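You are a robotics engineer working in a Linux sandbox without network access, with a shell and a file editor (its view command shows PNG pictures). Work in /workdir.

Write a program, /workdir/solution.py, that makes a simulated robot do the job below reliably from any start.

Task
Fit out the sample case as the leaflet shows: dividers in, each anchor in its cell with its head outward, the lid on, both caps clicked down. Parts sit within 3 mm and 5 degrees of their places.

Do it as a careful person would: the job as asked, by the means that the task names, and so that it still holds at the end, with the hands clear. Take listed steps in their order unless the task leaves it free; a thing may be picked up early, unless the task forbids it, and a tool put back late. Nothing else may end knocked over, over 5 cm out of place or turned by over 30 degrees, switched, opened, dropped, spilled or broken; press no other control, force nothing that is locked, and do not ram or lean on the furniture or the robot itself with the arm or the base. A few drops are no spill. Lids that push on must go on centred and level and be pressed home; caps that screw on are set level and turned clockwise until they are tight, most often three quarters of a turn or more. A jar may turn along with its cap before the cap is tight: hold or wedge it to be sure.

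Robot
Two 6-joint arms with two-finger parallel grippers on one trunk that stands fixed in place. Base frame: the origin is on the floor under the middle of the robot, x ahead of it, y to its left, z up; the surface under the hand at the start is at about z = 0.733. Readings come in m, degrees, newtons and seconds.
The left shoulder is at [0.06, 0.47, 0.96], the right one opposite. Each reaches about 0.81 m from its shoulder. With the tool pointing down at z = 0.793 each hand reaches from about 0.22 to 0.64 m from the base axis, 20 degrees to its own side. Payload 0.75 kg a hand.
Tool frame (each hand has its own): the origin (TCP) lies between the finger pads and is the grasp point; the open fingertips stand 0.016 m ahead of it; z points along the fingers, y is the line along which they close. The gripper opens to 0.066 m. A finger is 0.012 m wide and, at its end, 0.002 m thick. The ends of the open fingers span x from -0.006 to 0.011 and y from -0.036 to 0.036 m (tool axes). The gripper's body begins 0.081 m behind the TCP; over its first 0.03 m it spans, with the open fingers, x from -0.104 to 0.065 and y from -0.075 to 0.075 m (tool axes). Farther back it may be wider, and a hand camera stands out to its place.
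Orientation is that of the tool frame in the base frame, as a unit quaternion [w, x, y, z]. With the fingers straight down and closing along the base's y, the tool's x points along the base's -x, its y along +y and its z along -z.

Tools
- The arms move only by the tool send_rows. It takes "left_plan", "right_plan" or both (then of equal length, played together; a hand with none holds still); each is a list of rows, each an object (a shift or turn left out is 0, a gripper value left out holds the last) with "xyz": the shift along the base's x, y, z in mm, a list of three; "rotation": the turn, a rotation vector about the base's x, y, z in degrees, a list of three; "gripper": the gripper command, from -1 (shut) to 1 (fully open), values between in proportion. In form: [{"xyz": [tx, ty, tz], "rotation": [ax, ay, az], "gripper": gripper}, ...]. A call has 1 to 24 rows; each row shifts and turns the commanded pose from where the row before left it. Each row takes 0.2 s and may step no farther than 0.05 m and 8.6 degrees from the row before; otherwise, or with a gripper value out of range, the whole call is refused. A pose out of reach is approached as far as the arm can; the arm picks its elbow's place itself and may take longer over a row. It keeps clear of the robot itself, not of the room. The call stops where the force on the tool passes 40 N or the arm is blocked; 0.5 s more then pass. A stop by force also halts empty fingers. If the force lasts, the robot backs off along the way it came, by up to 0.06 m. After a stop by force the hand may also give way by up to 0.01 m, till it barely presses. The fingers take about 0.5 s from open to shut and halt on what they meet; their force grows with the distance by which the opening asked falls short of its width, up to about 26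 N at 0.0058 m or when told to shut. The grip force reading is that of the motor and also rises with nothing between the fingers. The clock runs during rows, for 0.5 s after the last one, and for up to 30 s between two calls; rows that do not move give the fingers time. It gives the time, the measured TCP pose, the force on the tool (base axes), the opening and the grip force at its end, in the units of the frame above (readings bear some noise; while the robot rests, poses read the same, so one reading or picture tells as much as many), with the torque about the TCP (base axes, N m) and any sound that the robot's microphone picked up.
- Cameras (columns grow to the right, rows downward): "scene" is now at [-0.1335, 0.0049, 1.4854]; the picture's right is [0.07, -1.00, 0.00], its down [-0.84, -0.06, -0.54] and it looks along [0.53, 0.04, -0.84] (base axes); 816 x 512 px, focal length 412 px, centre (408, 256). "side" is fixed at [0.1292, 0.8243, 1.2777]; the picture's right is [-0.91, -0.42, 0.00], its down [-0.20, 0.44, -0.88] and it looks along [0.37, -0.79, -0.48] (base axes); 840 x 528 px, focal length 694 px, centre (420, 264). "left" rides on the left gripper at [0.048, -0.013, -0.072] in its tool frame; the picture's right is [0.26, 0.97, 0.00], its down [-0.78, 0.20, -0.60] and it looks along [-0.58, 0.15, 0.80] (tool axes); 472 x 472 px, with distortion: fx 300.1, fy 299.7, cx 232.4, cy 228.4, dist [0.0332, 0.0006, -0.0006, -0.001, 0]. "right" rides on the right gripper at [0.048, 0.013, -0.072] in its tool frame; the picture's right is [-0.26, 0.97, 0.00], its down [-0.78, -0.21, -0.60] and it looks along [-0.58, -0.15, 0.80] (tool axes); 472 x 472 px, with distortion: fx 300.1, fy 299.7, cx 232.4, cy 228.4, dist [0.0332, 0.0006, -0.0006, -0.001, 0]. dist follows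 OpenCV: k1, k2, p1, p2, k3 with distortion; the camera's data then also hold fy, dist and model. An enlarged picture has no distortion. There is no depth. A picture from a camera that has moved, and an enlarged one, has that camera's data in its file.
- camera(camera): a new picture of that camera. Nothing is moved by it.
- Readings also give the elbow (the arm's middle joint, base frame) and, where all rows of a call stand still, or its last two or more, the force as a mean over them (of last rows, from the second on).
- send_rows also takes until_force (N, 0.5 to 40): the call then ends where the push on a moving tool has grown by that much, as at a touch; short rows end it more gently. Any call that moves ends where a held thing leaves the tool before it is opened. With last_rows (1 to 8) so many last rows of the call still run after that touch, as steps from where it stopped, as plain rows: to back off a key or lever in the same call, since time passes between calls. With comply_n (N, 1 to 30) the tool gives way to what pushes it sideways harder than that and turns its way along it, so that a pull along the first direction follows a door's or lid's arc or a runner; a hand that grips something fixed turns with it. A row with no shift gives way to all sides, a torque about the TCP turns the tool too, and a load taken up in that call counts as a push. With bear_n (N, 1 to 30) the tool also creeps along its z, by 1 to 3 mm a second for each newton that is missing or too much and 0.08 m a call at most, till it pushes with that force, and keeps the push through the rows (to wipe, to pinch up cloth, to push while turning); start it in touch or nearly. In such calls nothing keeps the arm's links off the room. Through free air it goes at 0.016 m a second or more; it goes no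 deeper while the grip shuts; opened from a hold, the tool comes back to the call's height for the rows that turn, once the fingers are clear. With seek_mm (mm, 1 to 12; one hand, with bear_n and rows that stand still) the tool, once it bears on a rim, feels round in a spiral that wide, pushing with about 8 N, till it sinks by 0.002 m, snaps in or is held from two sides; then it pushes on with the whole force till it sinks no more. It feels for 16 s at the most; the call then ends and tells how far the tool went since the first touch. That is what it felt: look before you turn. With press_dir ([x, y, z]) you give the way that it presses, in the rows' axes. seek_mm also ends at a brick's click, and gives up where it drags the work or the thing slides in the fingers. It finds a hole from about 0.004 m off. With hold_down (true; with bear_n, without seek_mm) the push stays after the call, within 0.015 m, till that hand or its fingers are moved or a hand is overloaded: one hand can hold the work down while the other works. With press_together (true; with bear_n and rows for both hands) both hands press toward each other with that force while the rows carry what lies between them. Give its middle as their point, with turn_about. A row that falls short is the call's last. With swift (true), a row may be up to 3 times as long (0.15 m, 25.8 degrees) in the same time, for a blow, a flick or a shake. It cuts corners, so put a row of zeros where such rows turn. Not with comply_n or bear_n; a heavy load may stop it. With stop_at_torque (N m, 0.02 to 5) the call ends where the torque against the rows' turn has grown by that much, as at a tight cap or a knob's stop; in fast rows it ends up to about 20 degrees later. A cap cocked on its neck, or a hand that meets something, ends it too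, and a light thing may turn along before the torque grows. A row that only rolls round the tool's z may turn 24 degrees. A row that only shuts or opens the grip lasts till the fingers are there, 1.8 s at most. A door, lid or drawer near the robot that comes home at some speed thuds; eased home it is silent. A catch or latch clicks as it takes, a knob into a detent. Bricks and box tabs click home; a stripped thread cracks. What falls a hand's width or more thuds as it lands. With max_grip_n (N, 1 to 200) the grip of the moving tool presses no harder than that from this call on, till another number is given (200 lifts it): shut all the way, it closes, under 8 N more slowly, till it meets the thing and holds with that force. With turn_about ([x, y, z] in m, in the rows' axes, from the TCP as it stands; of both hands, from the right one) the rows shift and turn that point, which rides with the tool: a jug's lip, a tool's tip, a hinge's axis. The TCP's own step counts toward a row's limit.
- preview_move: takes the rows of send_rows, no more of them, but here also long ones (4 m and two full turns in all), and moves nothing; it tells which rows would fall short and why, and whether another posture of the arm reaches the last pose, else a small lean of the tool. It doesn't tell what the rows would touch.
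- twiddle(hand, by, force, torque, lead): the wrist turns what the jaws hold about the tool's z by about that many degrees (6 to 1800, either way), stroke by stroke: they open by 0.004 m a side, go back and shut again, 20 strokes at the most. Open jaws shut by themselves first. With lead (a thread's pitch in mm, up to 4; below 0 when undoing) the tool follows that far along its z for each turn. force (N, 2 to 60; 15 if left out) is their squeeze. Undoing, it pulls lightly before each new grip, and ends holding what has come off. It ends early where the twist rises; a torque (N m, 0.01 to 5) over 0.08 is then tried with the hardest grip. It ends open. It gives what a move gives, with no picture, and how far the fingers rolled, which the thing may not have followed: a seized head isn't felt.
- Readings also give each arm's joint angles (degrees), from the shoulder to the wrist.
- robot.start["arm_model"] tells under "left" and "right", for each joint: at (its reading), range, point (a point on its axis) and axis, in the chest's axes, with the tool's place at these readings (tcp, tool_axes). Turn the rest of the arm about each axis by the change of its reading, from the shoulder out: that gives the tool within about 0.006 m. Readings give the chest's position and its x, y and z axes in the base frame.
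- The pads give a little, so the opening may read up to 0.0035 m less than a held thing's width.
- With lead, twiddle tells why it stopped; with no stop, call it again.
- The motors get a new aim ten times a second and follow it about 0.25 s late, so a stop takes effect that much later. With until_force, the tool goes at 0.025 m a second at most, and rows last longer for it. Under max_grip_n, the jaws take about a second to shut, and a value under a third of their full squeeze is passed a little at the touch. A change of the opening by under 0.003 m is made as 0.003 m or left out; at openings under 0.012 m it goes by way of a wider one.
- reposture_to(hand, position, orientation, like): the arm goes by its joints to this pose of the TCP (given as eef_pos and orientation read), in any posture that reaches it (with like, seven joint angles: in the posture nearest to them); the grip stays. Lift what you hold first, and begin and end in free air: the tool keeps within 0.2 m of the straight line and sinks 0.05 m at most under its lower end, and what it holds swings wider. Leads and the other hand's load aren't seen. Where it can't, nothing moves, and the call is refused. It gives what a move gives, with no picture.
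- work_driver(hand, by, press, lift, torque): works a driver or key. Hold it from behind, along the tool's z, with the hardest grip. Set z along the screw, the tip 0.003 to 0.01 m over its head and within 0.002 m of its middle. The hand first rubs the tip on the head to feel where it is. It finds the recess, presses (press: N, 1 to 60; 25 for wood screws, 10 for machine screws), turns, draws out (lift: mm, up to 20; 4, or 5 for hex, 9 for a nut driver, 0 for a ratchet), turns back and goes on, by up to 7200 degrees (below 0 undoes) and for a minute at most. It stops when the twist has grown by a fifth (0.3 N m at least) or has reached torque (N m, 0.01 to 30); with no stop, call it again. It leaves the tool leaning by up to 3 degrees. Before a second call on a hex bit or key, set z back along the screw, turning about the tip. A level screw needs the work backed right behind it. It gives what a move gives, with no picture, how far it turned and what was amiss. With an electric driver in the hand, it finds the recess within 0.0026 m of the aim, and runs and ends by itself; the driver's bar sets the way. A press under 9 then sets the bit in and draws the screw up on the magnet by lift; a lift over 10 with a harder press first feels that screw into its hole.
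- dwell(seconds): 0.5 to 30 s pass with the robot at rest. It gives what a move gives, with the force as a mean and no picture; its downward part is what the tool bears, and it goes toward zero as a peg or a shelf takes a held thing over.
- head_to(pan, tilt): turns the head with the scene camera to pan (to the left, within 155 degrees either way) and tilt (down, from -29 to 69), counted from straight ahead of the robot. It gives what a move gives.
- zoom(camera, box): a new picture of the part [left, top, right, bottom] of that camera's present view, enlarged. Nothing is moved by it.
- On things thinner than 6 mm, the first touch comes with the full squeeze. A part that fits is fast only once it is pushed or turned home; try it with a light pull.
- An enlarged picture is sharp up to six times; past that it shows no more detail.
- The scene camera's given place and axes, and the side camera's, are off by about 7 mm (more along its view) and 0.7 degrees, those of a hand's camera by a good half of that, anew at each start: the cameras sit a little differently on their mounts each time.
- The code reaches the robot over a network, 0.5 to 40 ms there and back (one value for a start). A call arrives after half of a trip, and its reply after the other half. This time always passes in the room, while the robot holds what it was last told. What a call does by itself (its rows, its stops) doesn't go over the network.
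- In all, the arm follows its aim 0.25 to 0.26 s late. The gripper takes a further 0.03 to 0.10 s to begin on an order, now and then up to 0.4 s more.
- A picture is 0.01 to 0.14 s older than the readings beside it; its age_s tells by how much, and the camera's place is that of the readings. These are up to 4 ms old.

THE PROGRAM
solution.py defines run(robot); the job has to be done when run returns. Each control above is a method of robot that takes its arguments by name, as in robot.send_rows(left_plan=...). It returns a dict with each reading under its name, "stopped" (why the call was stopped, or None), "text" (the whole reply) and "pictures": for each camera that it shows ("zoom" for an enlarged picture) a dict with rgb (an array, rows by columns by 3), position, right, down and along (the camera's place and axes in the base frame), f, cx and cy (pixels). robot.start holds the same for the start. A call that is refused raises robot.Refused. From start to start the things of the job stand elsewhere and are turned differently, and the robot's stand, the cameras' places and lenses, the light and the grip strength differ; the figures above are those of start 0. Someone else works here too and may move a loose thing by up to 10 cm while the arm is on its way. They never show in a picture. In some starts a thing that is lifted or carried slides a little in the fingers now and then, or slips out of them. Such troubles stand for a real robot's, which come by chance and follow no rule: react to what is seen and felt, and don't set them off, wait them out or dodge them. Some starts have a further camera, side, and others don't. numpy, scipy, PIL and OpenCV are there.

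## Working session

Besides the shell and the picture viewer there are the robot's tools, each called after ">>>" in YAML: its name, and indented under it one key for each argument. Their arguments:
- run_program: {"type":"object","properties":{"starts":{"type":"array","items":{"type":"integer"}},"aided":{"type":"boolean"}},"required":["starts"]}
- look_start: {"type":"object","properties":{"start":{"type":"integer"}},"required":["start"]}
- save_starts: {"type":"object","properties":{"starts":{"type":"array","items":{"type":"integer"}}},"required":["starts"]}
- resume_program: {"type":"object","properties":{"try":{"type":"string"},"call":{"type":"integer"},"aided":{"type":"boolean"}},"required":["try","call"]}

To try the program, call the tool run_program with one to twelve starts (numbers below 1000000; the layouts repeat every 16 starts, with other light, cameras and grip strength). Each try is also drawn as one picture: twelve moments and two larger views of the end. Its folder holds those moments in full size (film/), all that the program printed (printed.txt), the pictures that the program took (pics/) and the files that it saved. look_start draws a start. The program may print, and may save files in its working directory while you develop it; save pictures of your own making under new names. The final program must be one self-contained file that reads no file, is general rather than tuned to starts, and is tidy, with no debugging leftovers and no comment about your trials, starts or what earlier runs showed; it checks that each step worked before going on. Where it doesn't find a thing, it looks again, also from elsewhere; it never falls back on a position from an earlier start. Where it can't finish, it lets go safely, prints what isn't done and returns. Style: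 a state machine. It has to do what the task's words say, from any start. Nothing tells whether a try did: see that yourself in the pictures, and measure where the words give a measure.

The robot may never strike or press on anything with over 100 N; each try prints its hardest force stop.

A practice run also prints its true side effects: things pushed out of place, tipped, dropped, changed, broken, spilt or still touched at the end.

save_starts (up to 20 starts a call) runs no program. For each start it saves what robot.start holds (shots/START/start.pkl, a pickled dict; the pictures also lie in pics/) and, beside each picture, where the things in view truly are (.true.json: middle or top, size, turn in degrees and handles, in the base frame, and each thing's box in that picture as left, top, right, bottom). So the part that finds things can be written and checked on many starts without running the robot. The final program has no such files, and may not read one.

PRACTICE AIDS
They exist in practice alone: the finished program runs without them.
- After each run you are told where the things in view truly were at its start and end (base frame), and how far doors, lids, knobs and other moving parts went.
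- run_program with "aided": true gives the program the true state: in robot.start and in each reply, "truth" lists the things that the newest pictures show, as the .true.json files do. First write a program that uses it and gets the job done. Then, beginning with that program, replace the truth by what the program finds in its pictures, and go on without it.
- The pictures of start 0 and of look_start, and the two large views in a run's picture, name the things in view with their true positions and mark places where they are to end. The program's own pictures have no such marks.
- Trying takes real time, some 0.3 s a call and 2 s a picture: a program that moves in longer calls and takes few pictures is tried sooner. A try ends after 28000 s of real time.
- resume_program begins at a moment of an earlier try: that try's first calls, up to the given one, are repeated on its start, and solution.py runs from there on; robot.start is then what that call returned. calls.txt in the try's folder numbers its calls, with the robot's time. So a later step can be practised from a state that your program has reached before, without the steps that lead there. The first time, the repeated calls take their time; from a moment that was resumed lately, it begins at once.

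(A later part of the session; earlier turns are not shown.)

```bash
cd /workdir && cat src/88_work.py
```

```text
# ------------------------------------------------------------------------------------------- handling

FINGERTIPS = np.array([[5.4, -10, FINGERTIP], [5.4, 10, FINGERTIP]])
ROLLING_RATIO = 1.7  # the way of a fingertip on an anchor's sleeve for each mm that the anchor rolls


class Worker:
    """Carries out plans, and looks before and after each step."""

    def __init__(self, bench, planner):
        self.bench, self.planner, self.arms = bench, planner, bench.arms

    def park(self, arm):
        if norm(difference(arm.park_pose(), arm.hand.pose)[:3]) > 70:
            arm.go(*self.planner.route(arm, arm.park_pose()), gap=None if arm.held else FULL_GAP, pace=32)

    def travel(self, arm, goal, gap=None, land=True):
        """Takes a hand through free air to a pose, or only to above it, with the other arm out of the way."""
        for other in self.arms:
            if other is not arm:
                self.park(other)
        goal = arm.within_reach(goal)
        up, *across = self.planner.route(arm, goal)
        arm.go(up)
        arm.go(*across, *[goal] * land, gap=gap)

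    def inspect(self):
        arm, pose = self.planner.viewpoint()
        self.travel(arm, pose, FULL_GAP)
        self.bench.inspect(closely=True)

    def line_up(self, arm, part, goal, points, tolerance):
        """Looks and moves by turns until points of the hand's frame are where goal() wants them."""
        for attempt in range(7):
            self.bench.look(arm, part)
            if arm.is_at(goal(), points(), np.array(tolerance) * (1 + attempt / 8)):
                return
            if arm.chain.strain(goal()) > 1.5:
                raise Setback(f"the {arm.side} arm can't take the pose for the {part.name}")
            arm.settle(goal(), points(), np.array(tolerance) * 0.8)
        raise Setback(f"the {arm.side} hand does not come to rest at the {part.name}")

    def close_in(self, plan, height, tolerance):
        """Lines an empty hand up at a height over its grasp."""
        self.line_up(plan.arm, plan.part, lambda: raised(plan.part.hand_at(plan.grasp), height),
                     lambda: FINGERTIPS, tolerance)

    def approach(self, plan):
        self.travel(plan.arm, raised(plan.part.hand_at(plan.grasp), 32), plan.grasp.gap)
        self.close_in(plan, 24, (2.5, 12))

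    def grip(self, plan):
        arm, part = plan.arm, plan.part
        with self.planner.trying(plan):
            self.approach(plan)
            arm.settle(part.hand_at(plan.grasp), FINGERTIPS, (1.0, 0.8))
            self.close_in(plan, 0, (1.3, 1.0))
            if plan.final and not part.suits(arm.hand.pose):
                raise Setback(f"the {part.name} has rolled on")
            arm.set_gap(0)
            if not arm.feels(plan.grasp.width):
                raise Setback(f"the {arm.side} hand has not got hold of the {part.name}")

    def carry(self, plan, height):
        """Takes a part, unless the hand has it already, and brings it to a height over its target."""
        if not plan.arm.held:
            self.grip(plan)
            plan.arm.hold(plan)
            plan.arm.rise(25)
        plan.arm.plan = plan
        self.travel(plan.arm, self.aim(plan, height), land=False)
        if not plan.arm.feels(plan.grasp.width):
            raise Setback(f"the {plan.part.name} has slipped out of the {plan.arm.side} hand")
        self.bench.look(plan.arm, plan.part)
        plan.arm.go(plan.arm.within_reach(self.aim(plan, height)), pace=16)

    def aim(self, plan, height):
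        """The pose of the hand in which the part that it holds is at a height over its target."""
        target = self.bench.case.world() @ plan.target if plan.final else plan.target
        return raised(plan.part.hand_for(target, plan.arm.hand.pose, plan.final), height)

    def hover(self, plan, height, tolerance):
        arm, part = plan.arm, plan.part
        self.line_up(arm, part, lambda: self.aim(plan, height),
                     lambda: apply(inverse(arm.hand.pose) @ part.world(), part.ends()), tolerance)

    def miss(self, plan):
        """How far the ends of a held part are from their places in its seat."""
        ends = plan.part.ends()
        return apply(plan.part.world(), ends) - apply(self.bench.case.world() @ plan.target, ends)

    def sink(self, plan, *heights):
        """Lowers the held part gently, and looks how far its higher end is then over its seat."""
        plan.arm.go(*[self.aim(plan, height) for height in heights], pace=2.5, free=False)
        self.bench.look(plan.arm, plan.part)
        return self.miss(plan)[:, 2].max()

    def thread(self, plan):
        """Lowers the held part into its grooves or onto its pins. Where it catches, it is lifted and tried again."""
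        arm, entry, drop = plan.arm, plan.part.entry, plan.part.drop
        for _ in range(8):
            self.hover(plan, entry + 4, (1.3, 2.5))
            height = self.sink(plan, entry + 2, entry - 5 - drop / 5)
            if entry - 4 <= height < entry - 0.9:
                height = self.sink(plan, entry + drop / 2 - 10)
            if height < entry - 4:
                if height > drop + 1.5 and self.sink(plan, drop - 1) > drop + 1.5:
                    arm.press(5)
                    self.bench.look(arm, plan.part)
                if self.miss(plan)[:, 2].max() < 6.5:
                    return
            arm.go(raised(arm.hand.pose, 7), pace=4, free=False)
        raise Setback(f"the {plan.part.name} does not go in")

    def let_go(self, plan, gap):
        """Opens the hand, takes the part to lie at its target, and rises."""
        arm, part = plan.arm, plan.part
        arm.set_gap(gap)
        arm.plan, part.pose, part.parent = None, plan.target, self.bench.case if plan.final else None
        arm.rise(30)

    def set_aside(self, plan):
        self.carry(plan, 16)
        self.hover(plan, 12, (6, 10))
        plan.arm.go(self.aim(plan, -1), pace=5, free=False)
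        self.let_go(plan, plan.grasp.gap)
        self.bench.look(plan.arm, plan.part)

    def seat(self, plan):
        arm, part = plan.arm, plan.part
        self.carry(plan, part.entry + 12)
        if isinstance(part, Anchor):
            self.hover(plan, part.entry + 6, (2, 12))
            if not part.suits(arm.hand.pose, LEEWAY):
                raise Setback(f"the {part.name} lies askew in the {arm.side} hand")
            self.hover(plan, part.drop * (1 + abs(plan.grasp.pose[2, 0])), (0.9, 1.2))
        else:
            self.thread(plan)
        self.let_go(plan, arm.gap + part.slack)
        self.bench.look(arm, part)

    def rake(self, plan, way):
        """Takes a divider out of its seat and sweeps it along a way just over the table. The hand keeps it."""
        arm, steps = plan.arm, [plan._replace(target=pose, final=False) for pose in way]
        self.carry(plan, plan.part.entry + 12)
        self.travel(arm, self.aim(steps[0], 28))
        self.hover(steps[0], 24, (4, 4))
        for step in steps:
            arm.go(self.aim(step, 0), pace=4)
            self.bench.look(arm, plan.part)
        arm.go(self.aim(steps[-2], 0), pace=4)
        arm.rise(40)

    @contextlib.contextmanager
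    def touching(self, plan, offset):
        """Poises the fingertips over an anchor, shifted by offset(), and afterwards lifts them so that it stays."""
        arm, anchor = plan.arm, plan.part

        def poised():
            joints = arm.chain.solve(shift(*offset()) @ anchor.hand_at(plan.grasp))
            return arm.chain.forward(arm.dipped(joints, -6))[0]

        self.approach(plan)
        self.line_up(arm, anchor, poised, lambda: FINGERTIPS, (1.2, 1.2))
        yield
        arm.ease_off()
        arm.rise(20)
        self.bench.look(arm, anchor)

    def roll_to_centre(self, plan):
        """Rolls an anchor to the middle of its cell with the fingertips."""
        def way():
            return -self.bench.case.world()[:3, 1] * plan.part.off_centre()[1]

        with self.touching(plan, lambda: -way() * (ROLLING_RATIO - 1) / 2):
            for depth in (9.5, 2.5, 2.5):
                plan.arm.stroke(depth, way() * ROLLING_RATIO + unit(way()))
                self.bench.look(plan.arm, plan.part)
                if norm(way()) < 1.6:
                    break

    def push_outward(self, plan):
        """Pushes an anchor along its cell by the washer, bit by bit, and harder while it does not yield."""
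        arm, anchor = plan.arm, plan.part
        outward, length = unit(anchor.world()[:3, 0] * [1, 1, 0]), 3.5
        with self.touching(plan, lambda: -outward * 4):
            for count in range(9):
                before = anchor.off_centre()[0]
                arm.stroke(1 if count else 8, outward * length)
                self.bench.look(arm, anchor)
                if anchor.off_centre()[0] > -1:
                    break
                if count > 1 and anchor.off_centre()[0] < before + 0.3:
                    length += 0.7
            arm.stroke(1, -outward * (length - 0.5))

    def click_down(self, plan):
        """Presses on a cap with the shut fingertips, harder each time, until it clicks or an anchor is jolted."""
        arm, cap, clicks = plan.arm, plan.part, plan.arm.link.clicks
        self.approach(plan)
        self.close_in(plan, 6, (1.2, 2))
        places = [anchor.off_centre() for anchor in self.bench.anchors]
        arm.go(raised(cap.hand_at(plan.grasp), -2), pace=2.5, free=False)
        for force in (22, 29):
            arm.press(force)
            if arm.link.clicks > clicks:
                break
            self.bench.inspect()
            if any(norm(anchor.off_centre() - place) > 2.5 for anchor, place in zip(self.bench.anchors, places)):
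                break
        arm.rise(30)
        self.bench.look(arm, cap)

    def slide_case(self, plan):
        arm, case = plan.arm, plan.part
        self.grip(plan)
        hold, lag = inverse(case.world()) @ arm.hand.pose, np.zeros(6)
        for pose in plan.target[1:] + plan.target[-1:]:
            aim, before = moved(pose, lag), arm.hand.pose
            arm.go(aim @ hold, pace=6, free=False)
            case.pose = flat(arm.hand.pose @ inverse(before) @ case.pose)
            self.bench.follow(case, self.bench.close_up(case.corners(35)))
            lag = difference(aim, case.pose)
            if np.abs(lag / spread(25, 25, 1, 1, 1, 8)).max() > 1:
                break
        arm.go(arm.hand.pose, free=False)
        arm.set_gap(plan.grasp.gap)
        arm.rise(45)
        self.bench.look(arm, case)

    def withdraw(self, arm):
        """Frees a hand after a setback and lifts it. It keeps what it holds, unless that is in its seat already."""
        plan = arm.plan
        if plan and not arm.feels(plan.grasp.width):
            plan.part.place(plan.part.world())
            plan.part.found, arm.plan = False, None
        elif plan and plan.final and np.all(np.abs(self.miss(plan)) < [4, 4, 6]):
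            self.let_go(plan, arm.gap + plan.part.slack)
        if not arm.held and arm.pinches():
            arm.set_gap(arm.gap + 5)
        if arm.hand.pose[2, 3] < 90:
            arm.rise(35)
            arm.drive.gain = FIRST_GAIN

    def put_down(self, arm):
        """Lays what a hand still holds on a free spot of the table, or else on what is right under it."""
        part = arm.held
        plan = next(self.planner.plans(part, self.planner.free_places(part, []), False), None)
        if plan:
            with contextlib.suppress(Setback):
                self.travel(arm, self.aim(plan, 16))
        with contextlib.suppress(Setback):
            for height in np.linspace(part.corners()[:, 2].min(), 0, 8):
                arm.settle(raised(arm.hand.pose, height - part.corners()[:, 2].min()), FINGERTIPS, (4, 2))
        self.let_go(arm.plan._replace(target=part.world(), final=False), arm.gap + 10)
```

```bash
cd /workdir && cat src/90_job.py
```

```text
# ------------------------------------------------------------------------------------------------ job

TRIES = 8  # for each step with each part
TOLERANCE = 3.0  # how far a part may end from its place
CENTRED = 2.0  # how far an anchor may lie from the middle of its cell without being rolled back

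# Poses for the left hand, mirrored for the right one: x, y, z, the camera's side and the lean in degrees.
CALIBRATION_VIEWS = [(480, 380, 150, 90, 20), (380, 200, 140, 180, 10), (400, 120, 140, -120, 10)]
SEARCH_VIEWS = [(330, 400, 150, 0, 0), (330, 240, 150, 0, 0), (330, 70, 150, 0, 0), (480, 150, 170, 100, 20),
                (520, 380, 190, 180, 15), (450, 330, 190, -90, 10)]


def hand_poses(arm, views):
    return [shift(x, arm.sign * y, z) @ downward(arm.sign * yaw * DEG, lean * DEG) for x, y, z, yaw, lean in views]


class Stuck(Exception):
    """A step has been tried too often."""


class Job:
    """The state machine. Each state is a method that does its step and gives the next state, or None at the end."""

    def __init__(self, robot):
        self.link = Link(robot)
        self.arms = [Arm(self.link, side) for side in ("left", "right")]
        self.bench = Bench(self.link, self.arms)
        self.planner = Planner(self.bench)
        self.worker = Worker(self.bench, self.planner)
        self.part, self.tries, self.clicked = self.bench.case, collections.Counter(), set()
        self.checked = {}  # the anchors' offsets, as last seen without the lid

    def run(self):
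        state = self.get_ready
        while state:
            try:
                state = state()
            except Setback as setback:
                print(f"Setback: {setback}.")
                state = self.recover
            except Stuck as stuck:
                print(f"Giving up: {stuck}.")
                state = self.give_up

    def attempt(self, step, limit=TRIES):
        self.tries[step, self.part] += 1
        if self.tries[step, self.part] > limit:
            raise Stuck(f"could not {step} the {self.part.name}")

    @contextlib.contextmanager
    def listening(self):
        """Notes whether the cap at hand clicks home meanwhile, and stays there."""
        clicks = self.link.clicks
        try:
            yield
        finally:
            if isinstance(self.part, Cap) and self.link.clicks > clicks:
                self.clicked.add(self.part)

    def held(self):
        return [arm.held for arm in self.arms if arm.held]

    def undone(self):
        return [part for part in self.bench.kit
                if not (part in self.clicked if isinstance(part, Cap) else part.seated())]

    def to_do(self):
        """What can still be done, in order. Once a cap has clicked, the lid stays on; a cap that balks comes last."""
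        return sorted((part for part in self.undone() if isinstance(part, Cap) or not self.clicked),
                      key=lambda part: self.tries["click down", part] // 2)

    def offsets(self):
        """How far the anchors lie from their places. What shows through the lid counts only if several have moved."""
        seen = {anchor: anchor.off_centre() for anchor in self.bench.anchors if anchor.seated()}
        shifted = [anchor for anchor in seen if norm(seen[anchor] - self.checked.get(anchor, 0)) > 2]
        return self.checked if self.bench.lid.in_case() and len(shifted) < 2 else seen

    def strays(self, limit):
        """The anchors that lie farther than that from their places. With each try, less is asked of one."""
        def worth_a_try(along, across, tries):
            asked = np.clip(CENTRED + tries / 5, limit, TOLERANCE)
            return tries < TRIES and max(-along, abs(across)) > 1.5 and np.hypot(along, across) > asked

        return [anchor for anchor, offset in self.offsets().items()
                if worth_a_try(*offset, self.tries["centre", anchor])]

    def get_ready(self):
        for arm in self.arms:
            arm.go(arm.park_pose(), gap=FULL_GAP)
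        return self.survey

    def survey(self):
        for arm in self.arms:
            self.worker.park(arm)
        self.bench.survey()
        if not all(arm.calibrated for arm in self.arms):
            return self.calibrate
        unseen = [part for part in (self.bench.case, *self.bench.kit) if not part.known() and not isinstance(part, Cap)]
        if unseen and not (self.bench.case.found and self.tries["find", unseen[0]]):
            self.part = unseen[0]
            return self.search
        return self.place_case

    def calibrate(self):
        """Shows each hand's camera the table from a few poses, which tells how the arm truly moves."""
        self.attempt("show the hands' cameras", 4)
        for arm in (arm for arm in self.arms if not arm.calibrated):
            views = []
            for pose in hand_poses(arm, CALIBRATION_VIEWS[::-1]):
                self.worker.travel(arm, pose, 30)
                views.append(arm.view())
            arm.find_camera(views)
            for pose in hand_poses(arm, CALIBRATION_VIEWS + SEARCH_VIEWS[3:]):
                self.worker.travel(arm, pose)
                with contextlib.suppress(Setback):
                    self.bench.look(arm)
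                arm.calibrated = len(arm.calibration.sightings) >= len(CALIBRATION_VIEWS)
                if arm.calibrated:
                    break
            else:
                raise Setback(f"the {arm.side} camera does not see what it should")
        return self.survey

    def search(self):
        """Looks for a part with the hands' cameras, into the corners that the head's camera can't see.

        After a search in vain, a little less of the part has to show.
        """
        self.attempt("find", 4)
        if self.part.parent is self.bench.case and self.bench.case.found:
            self.worker.inspect()
        for arm in self.planner.free_arms():
            for pose in hand_poses(arm, SEARCH_VIEWS):
                if not self.part.known():
                    self.worker.travel(arm, pose, FULL_GAP)
                    self.bench.search(arm)
        if self.part.known():
            return self.place_case
        self.part.proof -= 0.07
        return self.survey

    def place_case(self):
        """Slides the case to where both arms reach all of it, after clearing its way."""
        if self.tries["slide", self.bench.case] >= TRIES or all(anchor.seated() for anchor in self.bench.anchors):
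            return self.choose
        way, in_the_way = self.planner.case_way()
        if len(way) == 1:
            return self.choose
        in_the_way = list(dict.fromkeys(self.held() + in_the_way))
        self.part = in_the_way[0] if in_the_way else self.bench.case
        if in_the_way:
            self.attempt("set aside")
            self.worker.set_aside(self.planner.aside_plan(self.part, way))
            return self.place_case if len(in_the_way) > 1 else self.survey
        self.attempt("slide")
        self.worker.slide_case(self.planner.case_plan(way))
        return self.survey

    def choose(self):
        """Picks the next step of the leaflet, or what has to be put away for it."""
        if not self.to_do():
            return self.finish
        self.part, lid = self.to_do()[0], self.bench.lid
        if lid.in_case() and not self.clicked and self.strays(TOLERANCE) and self.tries["put away", lid] < 2:
            self.part = self.strays(TOLERANCE)[0]
        covers = [part for part in (*self.bench.caps, lid) if part.in_case() and not isinstance(self.part, Cap)]
        spare = [part for part in self.held() + covers if part.known() and part is not self.part]
        if spare:
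            self.part = spare[0]
            return self.put_away
        if not self.part.known():
            return self.search
        if isinstance(self.part, (Anchor, Lid)) and not self.held() and not lid.in_case():
            for part in filter(self.planner.beyond_reach, self.to_do()):
                if self.tries["rake in", part] < 4 and self.planner.rake_plan(part):
                    self.part = part
                    return self.rake_in
        if isinstance(self.part, Anchor) and not self.bench.label_seen:
            raise Setback("the case's label is not in sight")
        if self.part is lid and not lid.in_case() and not self.held():
            return self.check_anchors
        return self.click if self.part.seated() else self.fit_part

    def put_away(self):
        self.attempt("put away", 4)
        self.worker.set_aside(self.planner.aside_plan(self.part, [self.bench.case.pose]))
        return self.choose

    def rake_in(self):
        """Sweeps a part that no hand reaches nearer with a long divider, which is then the next thing to seat."""
        self.attempt("rake in")
        self.worker.rake(*self.planner.rake_plan(self.part))
        self.part.found = False
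        return self.survey

    def fit_part(self):
        """Puts a part into its seat, or else to a spot from which that can be done."""
        plan = self.planner.seat_plan(self.part)
        if plan and (plan.arm.plan or plan).final:
            self.attempt("seat")
            with self.listening():
                self.worker.seat(plan)
        else:
            self.attempt("set aside")
            self.worker.set_aside(self.planner.aside_plan(self.part, [self.bench.case.pose]))
        if self.part is self.bench.lid and self.part.seated():
            self.worker.inspect()
        return self.choose

    def check_anchors(self):
        """Looks at everything that the lid will cover."""
        self.worker.inspect()
        if self.undone()[0] is not self.bench.lid:
            return self.survey
        self.checked = self.offsets()
        return self.centre_anchors if self.strays(CENTRED) else self.fit_part

    def centre_anchors(self):
        """Mends the greater part of each stray's offset; where rolling has not helped, pushing gets its turn."""
        for anchor in self.strays(CENTRED):
            self.part, (along, across) = anchor, anchor.off_centre()
            self.attempt("centre")
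            if -along > (abs(across) if self.tries["centre", anchor] % 2 else 1.2):
                self.worker.push_outward(self.planner.touch_plan(anchor, anchor.touches(anchor.washer - 6, 8)))
            else:
                self.worker.roll_to_centre(self.planner.touch_plan(anchor, anchor.touches(anchor.waist, 3.5)))
        return self.choose

    def click(self):
        self.attempt("click down", 4)
        with self.listening():
            self.worker.click_down(self.planner.touch_plan(self.part, self.part.touches()))
        if self.part not in self.clicked:
            self.worker.inspect()
        return self.choose

    def finish(self):
        self.worker.inspect()
        for arm in self.arms:
            self.worker.park(arm)
        return self.report

    def recover(self):
        self.attempt("get past the setbacks with", 2 * TRIES)
        for arm in self.arms:
            self.worker.withdraw(arm)
        return self.survey

    def give_up(self):
        for arm in self.arms:
            with contextlib.suppress(Setback):
                self.worker.withdraw(arm)
                if arm.held:
                    self.worker.put_down(arm)
                self.worker.park(arm)
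        return self.report

    def report(self):
        faults = [part.name for part in self.undone()]
        faults += [f"{anchor.name} (off its place)" for anchor, offset in self.offsets().items()
                   if norm(offset) > TOLERANCE]
        print(f"Not done: {', '.join(faults)}." if faults else "The case is fitted out and closed.")


def run(robot):
    Job(robot).run()
```

```bash
cd /workdir && for s in 212 5011 218; do echo == $s; grep -E "LAID|INSPECT|TRUE|SLIDE|ROLLED|SEATED" runs/065_start$s/printed.txt | cut -c1-200; done
```

```text
== 212
 109  187 LAID silver dome anchor [-0.1 -0.1  0.   0.   0.   0. ]
 134  232 LAID first cap [ 0.1  0.4 -0.  -0.   0.  -0. ]
 159  276 LAID second cap [ 0.2 -0.1  0.   0.  -0.  -0. ]
 170  286 SLIDE left [77. 92. 35.] 11 [(552.0, -16.0, 100), (377.0, 40.0, 90)]
 323  470 SEATED long divider 1 [-0.3 -0.2 -0.  -0.3  0.2  0. ] true [ 0.  -1.  -0.5] roll -1
 361  514 SEATED long divider 2 [ 0.1 -0.3 -0.   0.1  0.1  0. ] true [ 0.   0.  -0.5] roll -1
 399  560 SEATED long divider 3 [ 0.1 -0.2 -0.   0.1 -0.2  0. ] true [ 0.   0.  -0.5] roll -0
 439  606 SEATED long divider 4 [-0.6 -0.4 -0.  -0.6 -0.1  0. ] true [-1.   0.  -0.5] roll -0
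 536  756 SEATED long divider 1 [ 0.7  0.2  0.   0.7 -0.1 -0. ] true [-0.   0.  -0.5] roll -1
 569  801 SEATED gold eye anchor [ 0.  -0.3 -0.   0.  -1.   0. ] true [-1.   0.  -0.1] roll -0
 597  852 LAID gold hook anchor [ -0.4   0.7   1.  -16.3  -2.2   1. ]
 624  892 INSPECT x [0.1] y [-0.6] not seated ['gold hook anchor', 'gold dome anchor', 'gold stud anchor', 'gold countersunk anchor']
 624  892    TRUE x [-1.] y [0.]
 657  943 SEATED gold hook anchor [-0.  -2.2 -0.1  0.  -5.7  0.1] true [-1.  -4.   0.7] roll -110
 701  996 SEATED gold dome anchor [ 1.4 -0.9 -0.   1.4 -0.5 -0. ] true [ 1.5 -1.   0.8] roll -0
 738 1050 SEATED gold stud anchor [ 1.3  1.4 -0.   1.3  0.8 -0. ] true [ 1.5  1.  -0.1] roll -0
 775 1106 SEATED gold countersunk anchor [ 0.2  0.4 -0.   0.2  0.3 -0. ] true [0.5 0.  0.4] roll -0
 806 1152 SEATED silver eye anchor [ 0.4 -0.9  0.   0.4 -0.2 -0. ] true [ 1.   0.  -0.1] roll -4
 830 1194 LAID silver hook anchor [-1.   0.3  0.6 -3.5 -0.3  0.2]
 866 1259 SEATED silver hook anchor [ 0.1 -1.2 -0.   0.1 -0.9  0. ] true [ 0.  -1.   0.7] roll -89
 911 1327 SEATED silver dome anchor [-0.  -0.6  0.  -0.  -0.2  0. ] true [-0.5  0.   0.8] roll 0
 956 1389 SEATED silver stud anchor [-1.4  4.8 -0.  -1.4  3.7  0. ] true [-2.5  4.  -0.1] roll 0
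 991 1444 SEATED silver countersunk anchor [ 0.1 -0.2  0.   0.1  0.2 -0. ] true [-0.5 -1.  -0.6] roll 0
 997 1456 INSPECT x [ 0.2  0.1 -1.4 -1.3 -0.   0.5  0.3 -0.1 -1.6 -0.1] y [-0.8  0.  -1.1  0.8 -0.  -0.3 -0.6 -0.1  1.5 -0.1] not seated ['lid', 'first cap', 'second cap']
 997 1456    TRUE x [-1.  -1.   1.5  0.5 -0.5  1.   0.  -0.5 -2.5 -0.5] y [-1.  0. -1.  1.  0.  0. -1.  0.  1. -1.]
1032 1519 ROLLED silver stud anchor left 8 [-1.6  1.5] [-2.5  1.  -0.1] -> [2.9 4.1] [ 2.5  4.  -0.1]
1038 1532 INSPECT x [ 0.1  0.2 -1.5 -1.3 -0.1  0.6  0.3 -0.1  2.9 -0.2] y [-0.7 -0.2 -1.1  0.8 -0.1 -0.2 -0.8 -0.1  4.  -0.2] not seated ['lid', 'first cap', 'second cap']
1038 1532    TRUE x [-1.  -1.   1.5  0.5 -0.5  1.   0.  -0.5  2.5 -0.5] y [-1.  0. -1.  1.  0.  0. -1.  0.  4. -1.]
1060 1575 ROLLED silver stud anchor left 3.5 [2.9 4. ] [ 2.5  4.  -0.1] -> [ 2.7 -1.3] [ 2.5 -2.  -0.1]
1066 1589 INSPECT x [ 0.2  0.3 -1.4 -1.3 -0.1  0.5  0.2 -0.1  2.7 -0.2] y [-0.8 -0.3 -1.1  0.8 -0.1 -0.2 -0.8 -0.1 -1.2 -0.2] not seated ['lid', 'first cap', 'second cap']
1066 1589    TRUE x [-1.  -1.   1.5  0.5 -0.5  1.   0.  -0.5  2.5 -0.5] y [-1.  0. -1.  1.  0.  0. -1.  0. -2. -1.]
1111 1669 SEATED lid [-0.7 -0.9 -0.  -0.7 -0.2  0. ] true None roll -0
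1118 1689 INSPECT x [-0.   0.2 -1.6 -1.4 -0.1  0.5  0.1 -0.2  2.6 -0.2] y [-0.6 -0.2 -1.1  0.9  0.1 -0.1 -0.7 -0.  -1.2 -0. ] not seated ['first cap', 'second cap'] [-0.7 -0.8  0.  -0.7 -0.3  0. ]
1118 1689    TRUE x [-1.  -1.   1.5  0.5 -0.5  1.   0.  -0.5  2.5 -0.5] y [-1.  0. -1.  1.  0.  0. -1.  0. -2. -1.]
1157 1751 SEATED first cap [ 0.8 -0.7 -0.   0.8 -0.7 -0. ] true None roll 0
1210 1830 SEATED second cap [ 0.1 -0.7  0.   0.1 -0.7  0. ] true None roll 0
1237 1870 INSPECT x [ 0.6 -0.3 -1.6 -0.8 -0.3 -2.1 -1.3 -1.6  1.9 -1.1] y [-0.6 -0.4 -1.1  0.9  0.2  0.  -0.7  0.3  4.5 -0.5] not seated [] [ 0.1  0.4  0.   0.1 -0.8 -0. ] [ 0.1 -0.2  0.   0.1 -0.2  0
1237 1870    TRUE x [-1.   0.   1.5  0.5  0.5 -1.  -1.  -1.5  1.5 -1.5] y [-1.  0. -1.  1.  0.  0. -1.  0.  4. -1.]
== 5011
 111  183 LAID gold stud anchor [-0.5 -0.7  0.  -0.  -0.  -0.1]
 134  217 LAID silver dome anchor [-0.4 -0.6  0.   0.   0.   0.2]
 156  248 LAID first cap [ 0.2 -1.2 -0.   0.   0.   0. ]
 167  256 SLIDE right [-23. -92.  35.] 11 [(526.0, -37.0, -91), (353.0, 30.0, -91)]
 261  358 SEATED cross divider [-0.  -0.4  0.   0.2 -0.4 -0. ] true [ 0.   0.  -0.5] roll 0
 301  409 SEATED long divider 1 [ 0.1  0.4 -0.   0.1 -0.1  0. ] true [-0.1 -0.  -0.5] roll -0
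 340  453 SEATED long divider 2 [ 0.1  0.3 -0.   0.1  0.1  0. ] true [-0.7 -0.  -0.5] roll -0
 380  500 SEATED long divider 3 [ 0.4 -0.2  0.   0.4 -0.2 -0. ] true [ 0.7 -1.  -0.5] roll -0
 419  548 SEATED long divider 4 [ 0.2 -0.1  0.   0.2 -0.  -0. ] true [ 0.1  0.  -0.5] roll -0
 478  628 SEATED gold eye anchor [ 0.5 -0.7 -0.   0.5 -1.1  0. ] true [-0.2  0.  -0.1] roll 1
 502  672 LAID gold hook anchor [ -1.1   2.8   4.2 -27.   -2.3   0.9]
 536  721 SEATED gold hook anchor [ 0.5 -0.8 -0.   0.5 -0.4  0. ] true [-0.6 -1.   0.7] roll -92
 582  784 SEATED gold dome anchor [0.8 0.2 0.  0.8 0.1 0. ] true [ 0.5  0.  -0.2] roll 0
 616  827 SEATED gold stud anchor [0.6 0.1 0.  0.6 0.  0. ] true [ 1.1 -1.  -0.1] roll 0
 665  889 SEATED gold countersunk anchor [0.6 0.6 0.  0.6 1.3 0. ] true [ 0.7  0.  -0.6] roll 0
 718  957 SEATED silver eye anchor [-0.3 -0.3 -0.  -0.3 -0.4  0. ] true [-0.2 -1.  -0.1] roll -2
 754 1026 LAID silver hook anchor [-0.6  0.2  0.4 -4.1 -0.   0. ]
 789 1093 SEATED silver hook anchor [-0.3 -0.4  0.  -0.3 -0.6 -0. ] true [ 0.4 -1.  -0.3] roll -89
 828 1147 SEATED silver dome anchor [-0.8 -3.4 -0.  -0.8 -2.7 -0. ] true [-1.4 -3.1 -0.2] roll -0
 869 1202 SEATED silver stud anchor [-0.9 -0.5 -0.  -0.9  0.7 -0. ] true [-0.8 -0.1 -0.1] roll -0
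 916 1264 SEATED silver countersunk anchor [-0.3  0.5 -0.  -0.3  0.7 -0. ] true [-0.3  1.  -0.6] roll 0
 921 1271 INSPECT x [-0.2 -0.2 -1.  -1.1 -0.8 -0.3 -0.3 -0.9 -1.  -0.3] y [-0.2 -0.   0.5  0.4  1.1  0.2  0.2 -2.4 -3.   0.6] not seated ['lid', 'first cap', 'second cap']
 921 1271    TRUE x [-0.2 -0.6  1.5  1.1  0.7  0.7  0.4 -1.4 -0.8 -0.3] y [ 0.   0.   0.1  0.   1.  -0.  -0.  -2.1 -3.1  1. ]
 957 1337 ROLLED silver dome anchor right 3.5 [-0.9 -2.4] [-1.4 -2.1 -0.2] -> [-0.9 -0.8] [-1.4 -1.1 -0.2]
 978 1367 ROLLED silver stud anchor right 3.5 [-1. -3.] [-0.8 -3.1 -0.1] -> [-0.8  0.1] [-0.8 -0.1 -0.1]
 986 1387 INSPECT x [-0.4 -0.3 -1.1 -1.1 -0.9 -0.2 -0.2 -1.  -0.8 -0.2] y [-0.1 -0.3  0.6  0.5  1.1  0.2  0.  -0.8  0.1  0.6] not seated ['lid', 'first cap', 'second cap']
 986 1387    TRUE x [-0.2 -0.6  1.5  1.1  0.7  0.7  0.4 -1.4 -0.8 -0.3] y [ 0.  -1.   0.1  0.   1.  -0.  -0.  -1.1 -0.1  1. ]
1028 1467 SEATED lid [ 0.3 -0.   0.   0.3 -0.2 -0. ] true None roll 0
1035 1483 INSPECT x [-0.4 -0.3 -1.2 -1.2 -0.8 -0.3 -0.4 -1.1 -0.9 -0.3] y [-0.3 -0.5  0.5  0.3  1.1  0.1 -0.2 -0.8  0.1  0.5] not seated ['first cap', 'second cap'] [ 0.4  0.  -0.   0.4 -0.2  0. ]
1035 1483    TRUE x [-0.2 -0.6  1.5  1.1  0.7  0.7  0.4 -1.4 -0.8 -0.3] y [ 0.  -1.   0.1  0.   1.  -0.  -0.  -1.1 -0.1  1. ]
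1070 1540 SEATED first cap [0.6 0.2 0.  0.6 0.2 0. ] true None roll 0
1135 1644 SEATED second cap [ 0.2 -0.   0.   0.2 -0.   0. ] true None roll 0
1164 1696 INSPECT x [-0.6 -0.8 -1.9 -2.3 -2.6  0.5  0.  -0.1  1.4  2.4] y [ 0.3 -0.7  1.   0.8  1.4  0.5 -0.1 -0.3  0.6  0.8] not seated [] [-0.5 -0.2 -0.  -0.5  0.9  0. ] [-0.1  0.2 -0.  -0.1  0.2 -0
1164 1696    TRUE x [0.8 0.4 2.5 3.1 2.7 1.7 1.4 0.6 2.2 2.8] y [-0.9 -1.9  0.1  0.1  1.1  0.  -1.  -1.   0.   0. ]
== 218
 112  176 LAID gold stud anchor [-0.4  0.1  0.  -0.  -0.  -0. ]
 135  212 LAID first cap [ 0.2 -0.3 -0.   0.  -0.  -0. ]
 146  219 SLIDE left [ 12. -92.  33.] 11 [(466.0, 6.0, -97), (353.0, 30.0, -87)]
 246  336 SEATED cross divider [ 0.  -0.1 -0.   0.1 -0.1  0. ] true [ 0.   0.  -0.5] roll -0
 306  408 SEATED long divider 1 [ 0.8 -0.2  0.   0.8 -0.2 -0. ] true [-0.8 -0.1 -0.5] roll 0
 354  460 SEATED long divider 2 [ 0.8 -0.3 -0.   0.8 -0.3  0. ] true [ 0.  -1.  -0.5] roll -0
 405  519 SEATED long divider 3 [ 0.7 -0.2  0.   0.7 -0.1 -0. ] true [-0.1 -1.  -0.5] roll -0
 441  563 SEATED long divider 4 [ 0.1  0.5  0.   0.1  0.2 -0. ] true [-1.1  1.1 -0.5] roll 0
 534  692 SEATED long divider 1 [-0.4  0.   0.  -0.4  0.1 -0. ] true [ 0.2 -0.1 -0.5] roll 1
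 568  736 SEATED gold eye anchor [-0.3 -0.2  0.  -0.3 -0.3 -0. ] true [-1.3  0.  -0.1] roll -1
 592  778 LAID gold hook anchor [-1.4  0.4  0.8 -4.3 -1.1  0.7]
 622  816 SEATED gold hook anchor [-0.1 -0.7  0.  -0.1 -1.8 -0. ] true [-1.3 -2.   0.7] roll -98
 660  871 SEATED gold dome anchor [-0.3  2.2  0.  -0.3  2.7  0. ] true [-0.5  1.9 -0.2] roll 0
 703  925 SEATED gold stud anchor [1.8 0.8 0.  1.8 0.2 0. ] true [ 1.6  0.8 -0.1] roll 0
 741  973 SEATED gold countersunk anchor [-0.4  0.5  0.  -0.4  0.3 -0. ] true [-0.4 -0.2 -0.6] roll 0
 773 1022 SEATED silver eye anchor [-0.2 -0.2 -0.  -0.2 -0.7  0. ] true [-0.2 -0.8 -0.1] roll -0
 796 1060 LAID silver hook anchor [  0.5   3.6   5.1 -28.5  -2.7   1.1]
 846 1128 SEATED silver hook anchor [-0.5 -2.4 -0.  -0.5 -5.6  0. ] true [-0.2 -3.8  0.7] roll -91
 904 1206 SEATED silver dome anchor [-0.2  0.2  0.  -0.2  0.  -0. ] true [-0.4  0.1 -0.2] roll -0
 943 1268 SEATED silver stud anchor [0.3 0.6 0.  0.3 0.6 0. ] true [ 0.8  1.  -0.1] roll -0
 975 1312 SEATED silver countersunk anchor [0.6 0.3 0.  0.6 0.2 0. ] true [ 0.9  1.  -0.6] roll -0
 981 1326 INSPECT x [ 0.4  0.1  0.2 -1.8  0.3 -0.4 -0.7 -0.5  0.2  0.6] y [-1.7 -0.7  2.5 -1.   0.8 -0.2  1.5 -0.3  0.7  0.4] not seated ['lid', 'first cap', 'second cap']
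 981 1326    TRUE x [-1.4 -0.3 -0.5  2.5 -0.4 -0.2  0.  -0.4  0.8  0.9] y [-3.  -2.1  1.9 -1.3 -0.2  0.2  1.2  0.1  1.   1. ]
1012 1376 ROLLED gold dome anchor left 3.5 [0.2 2.5] [-0.5  1.9 -0.2] -> [0.5 1. ] [-0.6 -0.1 -0.2]
1039 1421 ROLLED gold stud anchor left 8 [-1.8 -1.2] [ 2.5 -1.3 -0.1] -> [0.1 1.2] [-0.4  0.9 -0.1]
1045 1434 INSPECT x [ 0.4  0.1  0.4  0.2  0.3 -0.3 -0.6 -0.4  0.1  0.6] y [-1.8 -0.1  1.   1.2  0.7 -0.2  1.3 -0.3  0.7  0.4] not seated ['lid', 'first cap', 'second cap']
1045 1434    TRUE x [-1.4 -0.2 -0.6 -0.4 -0.4 -0.2  0.  -0.4  0.8  0.9] y [-3.  -1.1 -0.1  0.9 -0.2  0.2  1.2  0.1  1.   1. ]
1099 1520 SEATED lid [ 0.7 -0.3  0.   0.7 -0.8 -0. ] true None roll 0
1106 1536 INSPECT x [ 0.4 -0.   0.3  0.2  0.4 -0.4 -0.7 -0.4  0.1  0.7] y [-2.1 -0.   0.8  1.2  0.7 -0.4  1.1 -0.4  0.6  0.3] not seated ['first cap', 'second cap'] [ 0.7 -0.2  0.   0.7 -0.7 -0. ]
1106 1536    TRUE x [-1.4 -0.2 -0.6 -0.4 -0.4 -0.2  0.  -0.4  0.8  0.9] y [-3.  -1.1 -0.1  0.9 -0.2  0.2  1.2  0.1  1.   1. ]
1142 1590 SEATED first cap [0.1 0.3 0.  0.1 0.3 0. ] true None roll 0
1221 1696 SEATED second cap [-0.6  1.3  0.  -0.6  1.3  0. ] true None roll 0
1247 1739 INSPECT x [ 0.3 -0.1  0.3  0.2  0.3 -0.3 -0.6 -0.3  0.2  0.7] y [-2.3 -0.   0.8  1.1  0.7 -0.5  1.  -0.5  0.6  0.2] not seated [] [ 0.8 -0.3  0.   0.8 -0.8 -0. ] [0.1 0.  0.  0.1 0.  0. ] [-
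1247 1739    TRUE x [-1.4 -1.2 -0.6 -0.4 -0.4 -0.2  0.  -0.4  0.8  0.9] y [-3.  -1.  -0.1  0.9 -0.2  0.2  1.2  0.1  1.   1. ]
```

```bash
cd /workdir && cat tmp/t84.py; cat tmp/t82.py; ls runs | sed 's/_start.*//' | sort | uniq -c | tail -30; df -h . | tail -1
```

```text
import glob,re,sys,numpy as np
np.set_printoptions(precision=1,suppress=True,linewidth=200)
n=0
for f in sorted(glob.glob('runs/0[3-5]*_start*/printed.txt')):
    prev=None; step=''
    for l in open(f):
        m=re.search(r'(SEAT|CLICKED|ASIDE|ROLLED) (lid|\w+ cap|\w+)',l)
        if m: step+=' '+m.group(1)[0]+':'+m.group(2).split()[-1]
        m=re.search(r'INSPECT x \[([^\]]*)\] y \[([^\]]*)\]',l)
        if m:
            v=np.array([[float(x) for x in g.split()] for g in m.groups()])
            if v.shape[1]==10:
                if prev is not None and ('lid' in step or 'cap' in step) and 'R:' not in step:
                    n+=1; d=v-prev
                    if np.abs(d).max()>1.3: print(f[5:17],step,'\n    dx',d[0],'dy',d[1],'max',np.hypot(*v).max().round(1))
                prev=v; step=''
print(n)
import pickle,sys,numpy as np
np.set_printoptions(precision=1,suppress=True,linewidth=220)
log=pickle.load(open(f'runs/{sys.argv[1]}/log.pkl','rb')); last={}
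for i in range(int(sys.argv[2]),int(sys.argv[3])):
    o=log[i][2]; T={t['name']:t for t in o.get('truth') or []}
    ch=[]
    for n,t in T.items():
        if 'anchor' in n or 'case' in n:
            s=(tuple(np.round(np.array(t['centre'])*1000).astype(int).tolist()),t['yaw'],t.get('tilt'))
            if n in last and last[n]!=s: ch.append((n.replace(' anchor','').replace('wooden sample ',''),)+s)
            last[n]=s
    if log[i][0]=='send_rows':
        side='left' if 'left_plan' in log[i][1] else 'right'
        print(i,side[0],len(log[i][1].get(side+'_plan',[])),np.array(o[side+'_eef_pos'])*1000,o[side+'_force'],o.get('heard'),{k:v for k,v in log[i][1].items() if 'plan' not in k},ch)
    elif ch: print(i,log[i][0],ch)
      1 032
      1 033
     12 034
      1 035
      1 036
      1 037
      1 038
      1 039
      1 040
     12 041
      1 042
      1 043
      1 044
      1 045
      1 046
     12 047
      1 048
      1 049
      1 050
      1 051
      1 052
     12 053
      1 054
      1 055
      2 056
     12 057
     12 058
     12 059
      1 060
     12 065
/dev/vda        252G   19G   63G  24% /
```

```bash
cd /workdir && cat src/60_arm.py
```

```text
# ----------------------------------------------------------------------------------------------- arms

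PINCH = shift(5.4, 0, FINGERTIP)  # the point between the fingertips, in the tool's frame
MAX_CORRECTION = spread(2.5, 2.5, 2.5, 0.8, 0.8, 0.8)  # how far a hand may be from where its calibration puts it
FIRST_GAIN = 0.9  # the share of a miss that is made up for while the commanded pose is known only roughly


class Setback(Exception):
    """A step has not worked out."""


class Link:
    """The robot's controls, its latest readings, and how many caps it has heard click home and not pop off."""

    def __init__(self, robot):
        self.robot, self.readings, self.clicks = robot, robot.start, 0

    def act(self, control, **arguments):
        try:
            self.readings = getattr(self.robot, control)(**arguments)
        except self.robot.Refused as refusal:
            raise Setback(f"{control} was refused: {refusal}") from refusal
        heard = str(self.readings.get("heard"))
        self.clicks += heard.count("snap") + heard.count("click") - heard.count("pop")
        return self.readings

    def picture(self, camera, part=None):
        """A picture without distortion of a camera's whole view, or of a part of it."""
        height, width = self.robot.start["pictures"][camera]["rgb"].shape[:2]
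        return self.robot.zoom(camera=camera, box=part or [0, 0, width, height])["pictures"]["zoom"]


class Drive:
    """Takes an arm's joints to given angles in spite of their sag and friction."""

    FRICTION = np.array([0.23, 0.71, 0.41, 0.07, 0.06, 0.30]) * DEG
    STIFFNESS = np.array([43, 265, 227, 10, 37, 10]) * 1000  # N mm per radian

    def __init__(self, link, side):
        self.link, self.side, self.chain = link, side, Chain(link.robot.start, side)
        self.command, self.gain = self.command_for(self.joints()), FIRST_GAIN

    def reading(self, name):
        return np.array(self.link.readings[f"{self.side}_{name}"])

    def pose(self):
        return pose_of(self.reading("eef_pos") * 1000,
                       Rotation.from_quat(np.roll(self.reading("orientation"), -1)).as_matrix())

    def joints(self):
        return self.chain.refine(self.pose(), self.reading("joint angles")[JOINTS] * DEG)

    def command_for(self, joints, heading=0.0):
        """The pose to ask for so that the joints, coming along with the given signs, stop at these angles."""
        pose, rates = self.chain.forward(joints)
        hand = WRIST_BEHIND * np.cross(rates[3:].T, pose[:3, 2])[:, 2] / 300
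        wrist = rates[2] / 300 - hand
        sag = [0, 0.833 * wrist[1] - 0.342 * wrist[2] + 0.103 * hand[1] - 0.175,
               0.601 * wrist[2] + 0.442 * hand[2] + 0.06, 0.74 * hand[3], 0, 0]
        return self.chain.forward(joints + np.array(sag) * DEG + heading * self.FRICTION)[0]

    def rows_to(self, command):
        step, self.command = difference(command, self.command), command
        count = int(max(norm(step[:3]) / 48, norm(step[3:]) / (8.4 * DEG))) + 1
        return [{"xyz": (step[:3] / count).tolist(), "rotation": (step[3:] / count / DEG).tolist()}
                for _ in range(count)]

    def rows_along(self, path):
        reached, heading, rows = self.joints(), np.zeros(6), []
        for joints in path:
            moving = np.abs(joints - reached) > 0.03 * DEG
            heading, reached = np.where(moving, np.sign(joints - reached), heading), np.where(moving, joints, reached)
            rows += self.rows_to(self.command_for(joints, heading))
        return rows

    def send(self, rows, **options):
        """Plays the rows. Where they end early, the commanded pose is known only roughly afterwards."""
        for first in range(0, len(rows), 24):
            reply = self.link.act("send_rows", **{f"{self.side}_plan": rows[first:first + 24]}, **options)
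            reason = reply["stopped"] or ("out of reach" if "out of reach" in reply["text"] else None)
            if reason:
                self.command, self.gain = self.pose(), FIRST_GAIN
                raise Setback(f"the {self.side} arm stopped: {reason}")

    def trim(self, wanted):
        """Learns from the miss at the end of a move through free air."""
        miss = difference(self.pose(), self.chain.forward(wanted)[0])
        limit = spread(16, 16, 16, 3, 3, 3) * self.gain ** 2
        self.command = moved(self.command, np.clip(miss * self.gain, -limit, limit))
        self.gain = max(0.25, self.gain * 0.7)


class Arm:
    """An arm with its hand and camera, steered in the table's frame."""

    def __init__(self, link, side):
        self.link, self.side, self.sign = link, side, 1 if side == "left" else -1
        self.drive = Drive(link, side)
        self.calibration, self.correction = Calibration(self.drive.chain), np.zeros(6)
        self.hand, self.forearm = Body("hand", palm_shape()), Body("forearm", forearm_shape())
        self.fingers = [Body("finger", finger_shape(k, UNKNOWN, 1.0), parent=self.hand) for k in (-1, 1)]
        self.bodies = [self.hand, self.forearm] + self.fingers
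        picture = link.picture(side)
        self.camera = Camera(side, picture, inverse(self.drive.pose()) @ given_pose(picture), self.hand)
        self.plan, self.grip, self.calibrated = None, Frame(PINCH, self.hand), False
        self.update()

    @property
    def chain(self):
        return self.calibration.chain

    @property
    def gap(self):
        return float(self.drive.reading("finger_gap")) * 1000

    @property
    def held(self):
        return self.plan.part if self.plan else None

    def feels(self, width):
        """Whether the shut fingers have stopped on something that wide."""
        return max(0.8, width - 4.5) < self.gap < width + 2

    def pinches(self):
        return self.gap > 0.8 and self.drive.reading("finger_force") > 5

    def update(self):
        self.hand.pose = moved(self.chain.forward(self.drive.joints())[0], self.correction)
        for k, finger in zip((-1, 1), self.fingers):
            finger.pose = shift(y=k * self.gap / 2)
        wrist = wrist_of(self.hand.pose)
        back = unit(self.drive.reading("elbow") * 1000 - USUAL_TABLE_HEIGHT * UP - wrist)
        self.forearm.pose = shift(*wrist) @ turn(z=bearing(back)) @ turn(y=-np.arcsin(back[2]))

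    def seen_at(self, covariance):
        """Takes over the hand's pose as just fitted, as far as the joints' readings allow.

        With a covariance, in the hand's axes, the pose is trusted enough to learn from it.
        """
        joints, axes = self.drive.joints(), block_diag(self.hand.pose[:3, :3], self.hand.pose[:3, :3])
        if covariance is not None:
            self.calibration.learn(joints, self.hand.pose, axes @ covariance @ axes.T)
        miss, grip = difference(self.hand.pose, self.chain.forward(joints)[0]), self.grip.world()
        self.correction = miss / max(1, np.abs(miss / MAX_CORRECTION).max())
        self.update()
        self.grip.place(grip, self.hand)

    def view(self, points=None):
        """The whole view of the hand's camera, or a close-up of some points."""
        part = None if points is None else self.camera.box_around(points)
        return View(self.camera, self.link.picture(self.side, part))

    def as_read(self, pose):
        """Where in the base frame the robot takes a hand to be that is truly at a pose."""
        return self.drive.chain.forward(self.chain.solve(pose))[0]

    def within_reach(self, pose):
        """The pose, drawn toward the shoulder if the arm would have to stretch out for it."""
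        inward = unit((self.chain.shoulder - wrist_of(pose)) * [1, 1, 0])
        return shift(*inward * max(0, self.chain.stretch(pose) - 594)) @ pose

    def path(self, goals, pace, start=None):
        """Joint angles, one set for each row, on straight lines through the goals, slowing down at each."""
        path = [self.drive.joints() if start is None else self.chain.solve(start)]
        for goal in (moved(goal, -self.correction) for goal in goals):
            first, last = path[-1], self.chain.solve(goal)
            origin = self.chain.forward(first)[0]
            way = difference(goal, origin)
            count = int(max(norm(way[:3]) / pace, max(norm(way[3:]), abs(last - first)[5]) / (5.5 * DEG))) + 2
            for share in (1 - np.cos(np.pi * np.arange(1, count) / count)) / 2:
                joints = first + (last - first) * share
                pose = pose_of(origin[:3, 3] + way[:3] * share, self.chain.forward(joints)[0][:3, :3])
                path.append(self.chain.solve(pose) if self.chain.stretch(pose) < 595 else joints)
            path.append(last)
        return np.clip(path[1:], -MAX_JOINT_ANGLE, MAX_JOINT_ANGLE)

    def level_stops(self, start, end, depth=2):
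        """Waypoints between two poses, with which a leaning hand does not tip its load as it turns."""
        axes = self.chain.forward((self.chain.solve(start) + self.chain.solve(end)) / 2)[0][:3, :3]
        tip = np.cross(axes @ unit(start[2, :3] + end[2, :3]), UP)
        middle = self.within_reach(pose_of((start + end)[:3, 3] / 2, rotation(unit(tip) * np.arcsin(norm(tip))) @ axes))
        if not depth or norm(tip) < 0.1 or self.chain.strain(middle) > 1.5:
            return []
        return [*self.level_stops(start, middle, depth - 1), middle, *self.level_stops(middle, end, depth - 1)]

    def go(self, *goals, gap=None, pace=28, free=True):
        """Moves the hand through the goals, by about pace mm a row. free tells that it will touch nothing."""
        path = self.path(goals, pace)
        rows = self.drive.rows_along(path) + [{}, {}]
        if gap is not None:
            rows[0]["gripper"] = 2 * gap / FULL_GAP - 1
        self.play(rows)
        if free:
            self.drive.trim(path[-1])

    def is_at(self, goal, points, tolerance):
        """Whether points of the hand's frame are within the tolerance (level, upright) of their places at the goal."""
        miss = apply(self.hand.pose, points) - apply(goal, points)
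        return np.linalg.norm(miss[:, :2], axis=1).max() < tolerance[0] and np.abs(miss[:, 2]).max() < tolerance[1]

    def settle(self, goal, points, tolerance):
        """Goes to a goal nearby, with a few more tries if the readings show a miss."""
        for _ in range(4):
            self.go(goal, pace=6)
            if self.is_at(goal, points, tolerance):
                return
        if not self.is_at(goal, [PINCH[:3, 3]], np.add(tolerance, 5)):
            raise Setback(f"the {self.side} hand is held back")

    def press(self, force):
        """Presses straight down with the fingertips, by about force N, and eases off."""
        joints = self.drive.joints()
        pose, rates = self.drive.chain.forward(joints)
        give = rates.T @ np.r_[-UP, np.cross(pose[:3, :3] @ PINCH[:3, 3], -UP)] / Drive.STIFFNESS
        forces = np.linspace(0, force, int(force / 2.5) + 2)
        for stroke, heading in ((forces, np.sign(give)), (forces[::-2], 0.0), ([0], 0.0)):
            self.play([row for step in stroke
                       for row in self.drive.rows_to(self.drive.command_for(joints + give * step, heading))] + [{}])

    def dipped(self, joints, depth):
        """The joint angles after the shoulder alone has lowered the hand by that much."""
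        return joints - np.eye(6)[1] * depth / self.chain.forward(joints)[1][2, 1]

    def stroke(self, depth, way):
        """Dips the fingertips and sweeps them along a short level way.

        The shoulder alone dips and the wrist alone sweeps, so the other joints' friction does not spoil the way.
        """
        start = self.drive.joints()
        pose, rates = self.chain.forward(start)
        sweep = np.r_[0, 0, 0, np.linalg.solve(rates[3:, 3:], np.cross(pose[:3, 2], way) / (WRIST_BEHIND + FINGERTIP))]
        down = self.dipped(start, depth)
        self.play(self.drive.rows_along([*np.linspace(start, down, 5), down, *np.linspace(down, down + sweep, 6)]))

    def ease_off(self):
        """Lifts the fingertips slowly off what they have stroked."""
        pressing, clear = (self.dipped(self.drive.joints(), depth) for depth in (2, -7))
        self.play(self.drive.rows_along([pressing, *np.linspace(pressing, clear, 17)]) + [{}, {}])

    def hold(self, plan):
        """From now on the part, as the fingers have centred it, moves with the hand by way of a grip that may slide."""
        part = plan.part
        self.plan, self.grip.pose = plan, PINCH
        part.pose, part.parent = inverse(part.hand_at(plan.grasp) @ PINCH) @ part.world(), self.grip

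    def rise(self, height):
        goal = self.within_reach(raised(self.hand.pose, height))
        self.go(goal, pace=8, free=False)
        shortfall = goal[2, 3] - self.hand.pose[2, 3]
        if shortfall > (height - 3 if self.held else height / 2):
            raise Setback(f"the {self.side} hand does not come free")
        if abs(shortfall) > 4:
            self.drive.gain = FIRST_GAIN

    def set_gap(self, gap):
        self.play([{"gripper": min(2 * gap / FULL_GAP - 1, 1)}, {}])

    def play(self, rows, **options):
        try:
            self.drive.send(rows, **options)
        finally:
            self.update()

    def park_pose(self):
        """Out of the way, with the camera looking across the table between the open fingers."""
        return shift(290, self.sign * 520, 300) @ downward(self.sign * 108 * DEG)

    def find_camera(self, views):
        """Measures where the camera sits on the hand, from how it sees the fingers before different backgrounds."""
        fingers = [Body("finger", finger_shape(k, BLACK), shift(y=k * self.gap / 2), self.hand) for k in (-1, 1)]
        given, results = self.camera.pose, []
        for offset in sorted(itertools.product((0, -11, 11, -22, 22), (0, -11, 11, -22, 22), (0, -14, 14)), key=norm):
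            self.camera.pose = given @ shift(*offset)
            Fit(views, fingers, fingers, {self.camera: spread(8, 8, 8)}, 12)
            fit = Fit(views, fingers, fingers, {self.camera: spread(3, 3, 3, 0.17, 0.17, 0.17)}, 4)
            results.append((fit.share(), self.camera.pose))
            if fit.share() > 0.65:
                break
        share, self.camera.pose = max(results, key=first)
        if share < 0.25:
            self.camera.pose = given
            raise Setback(f"the {self.side} camera does not see the fingers")
```

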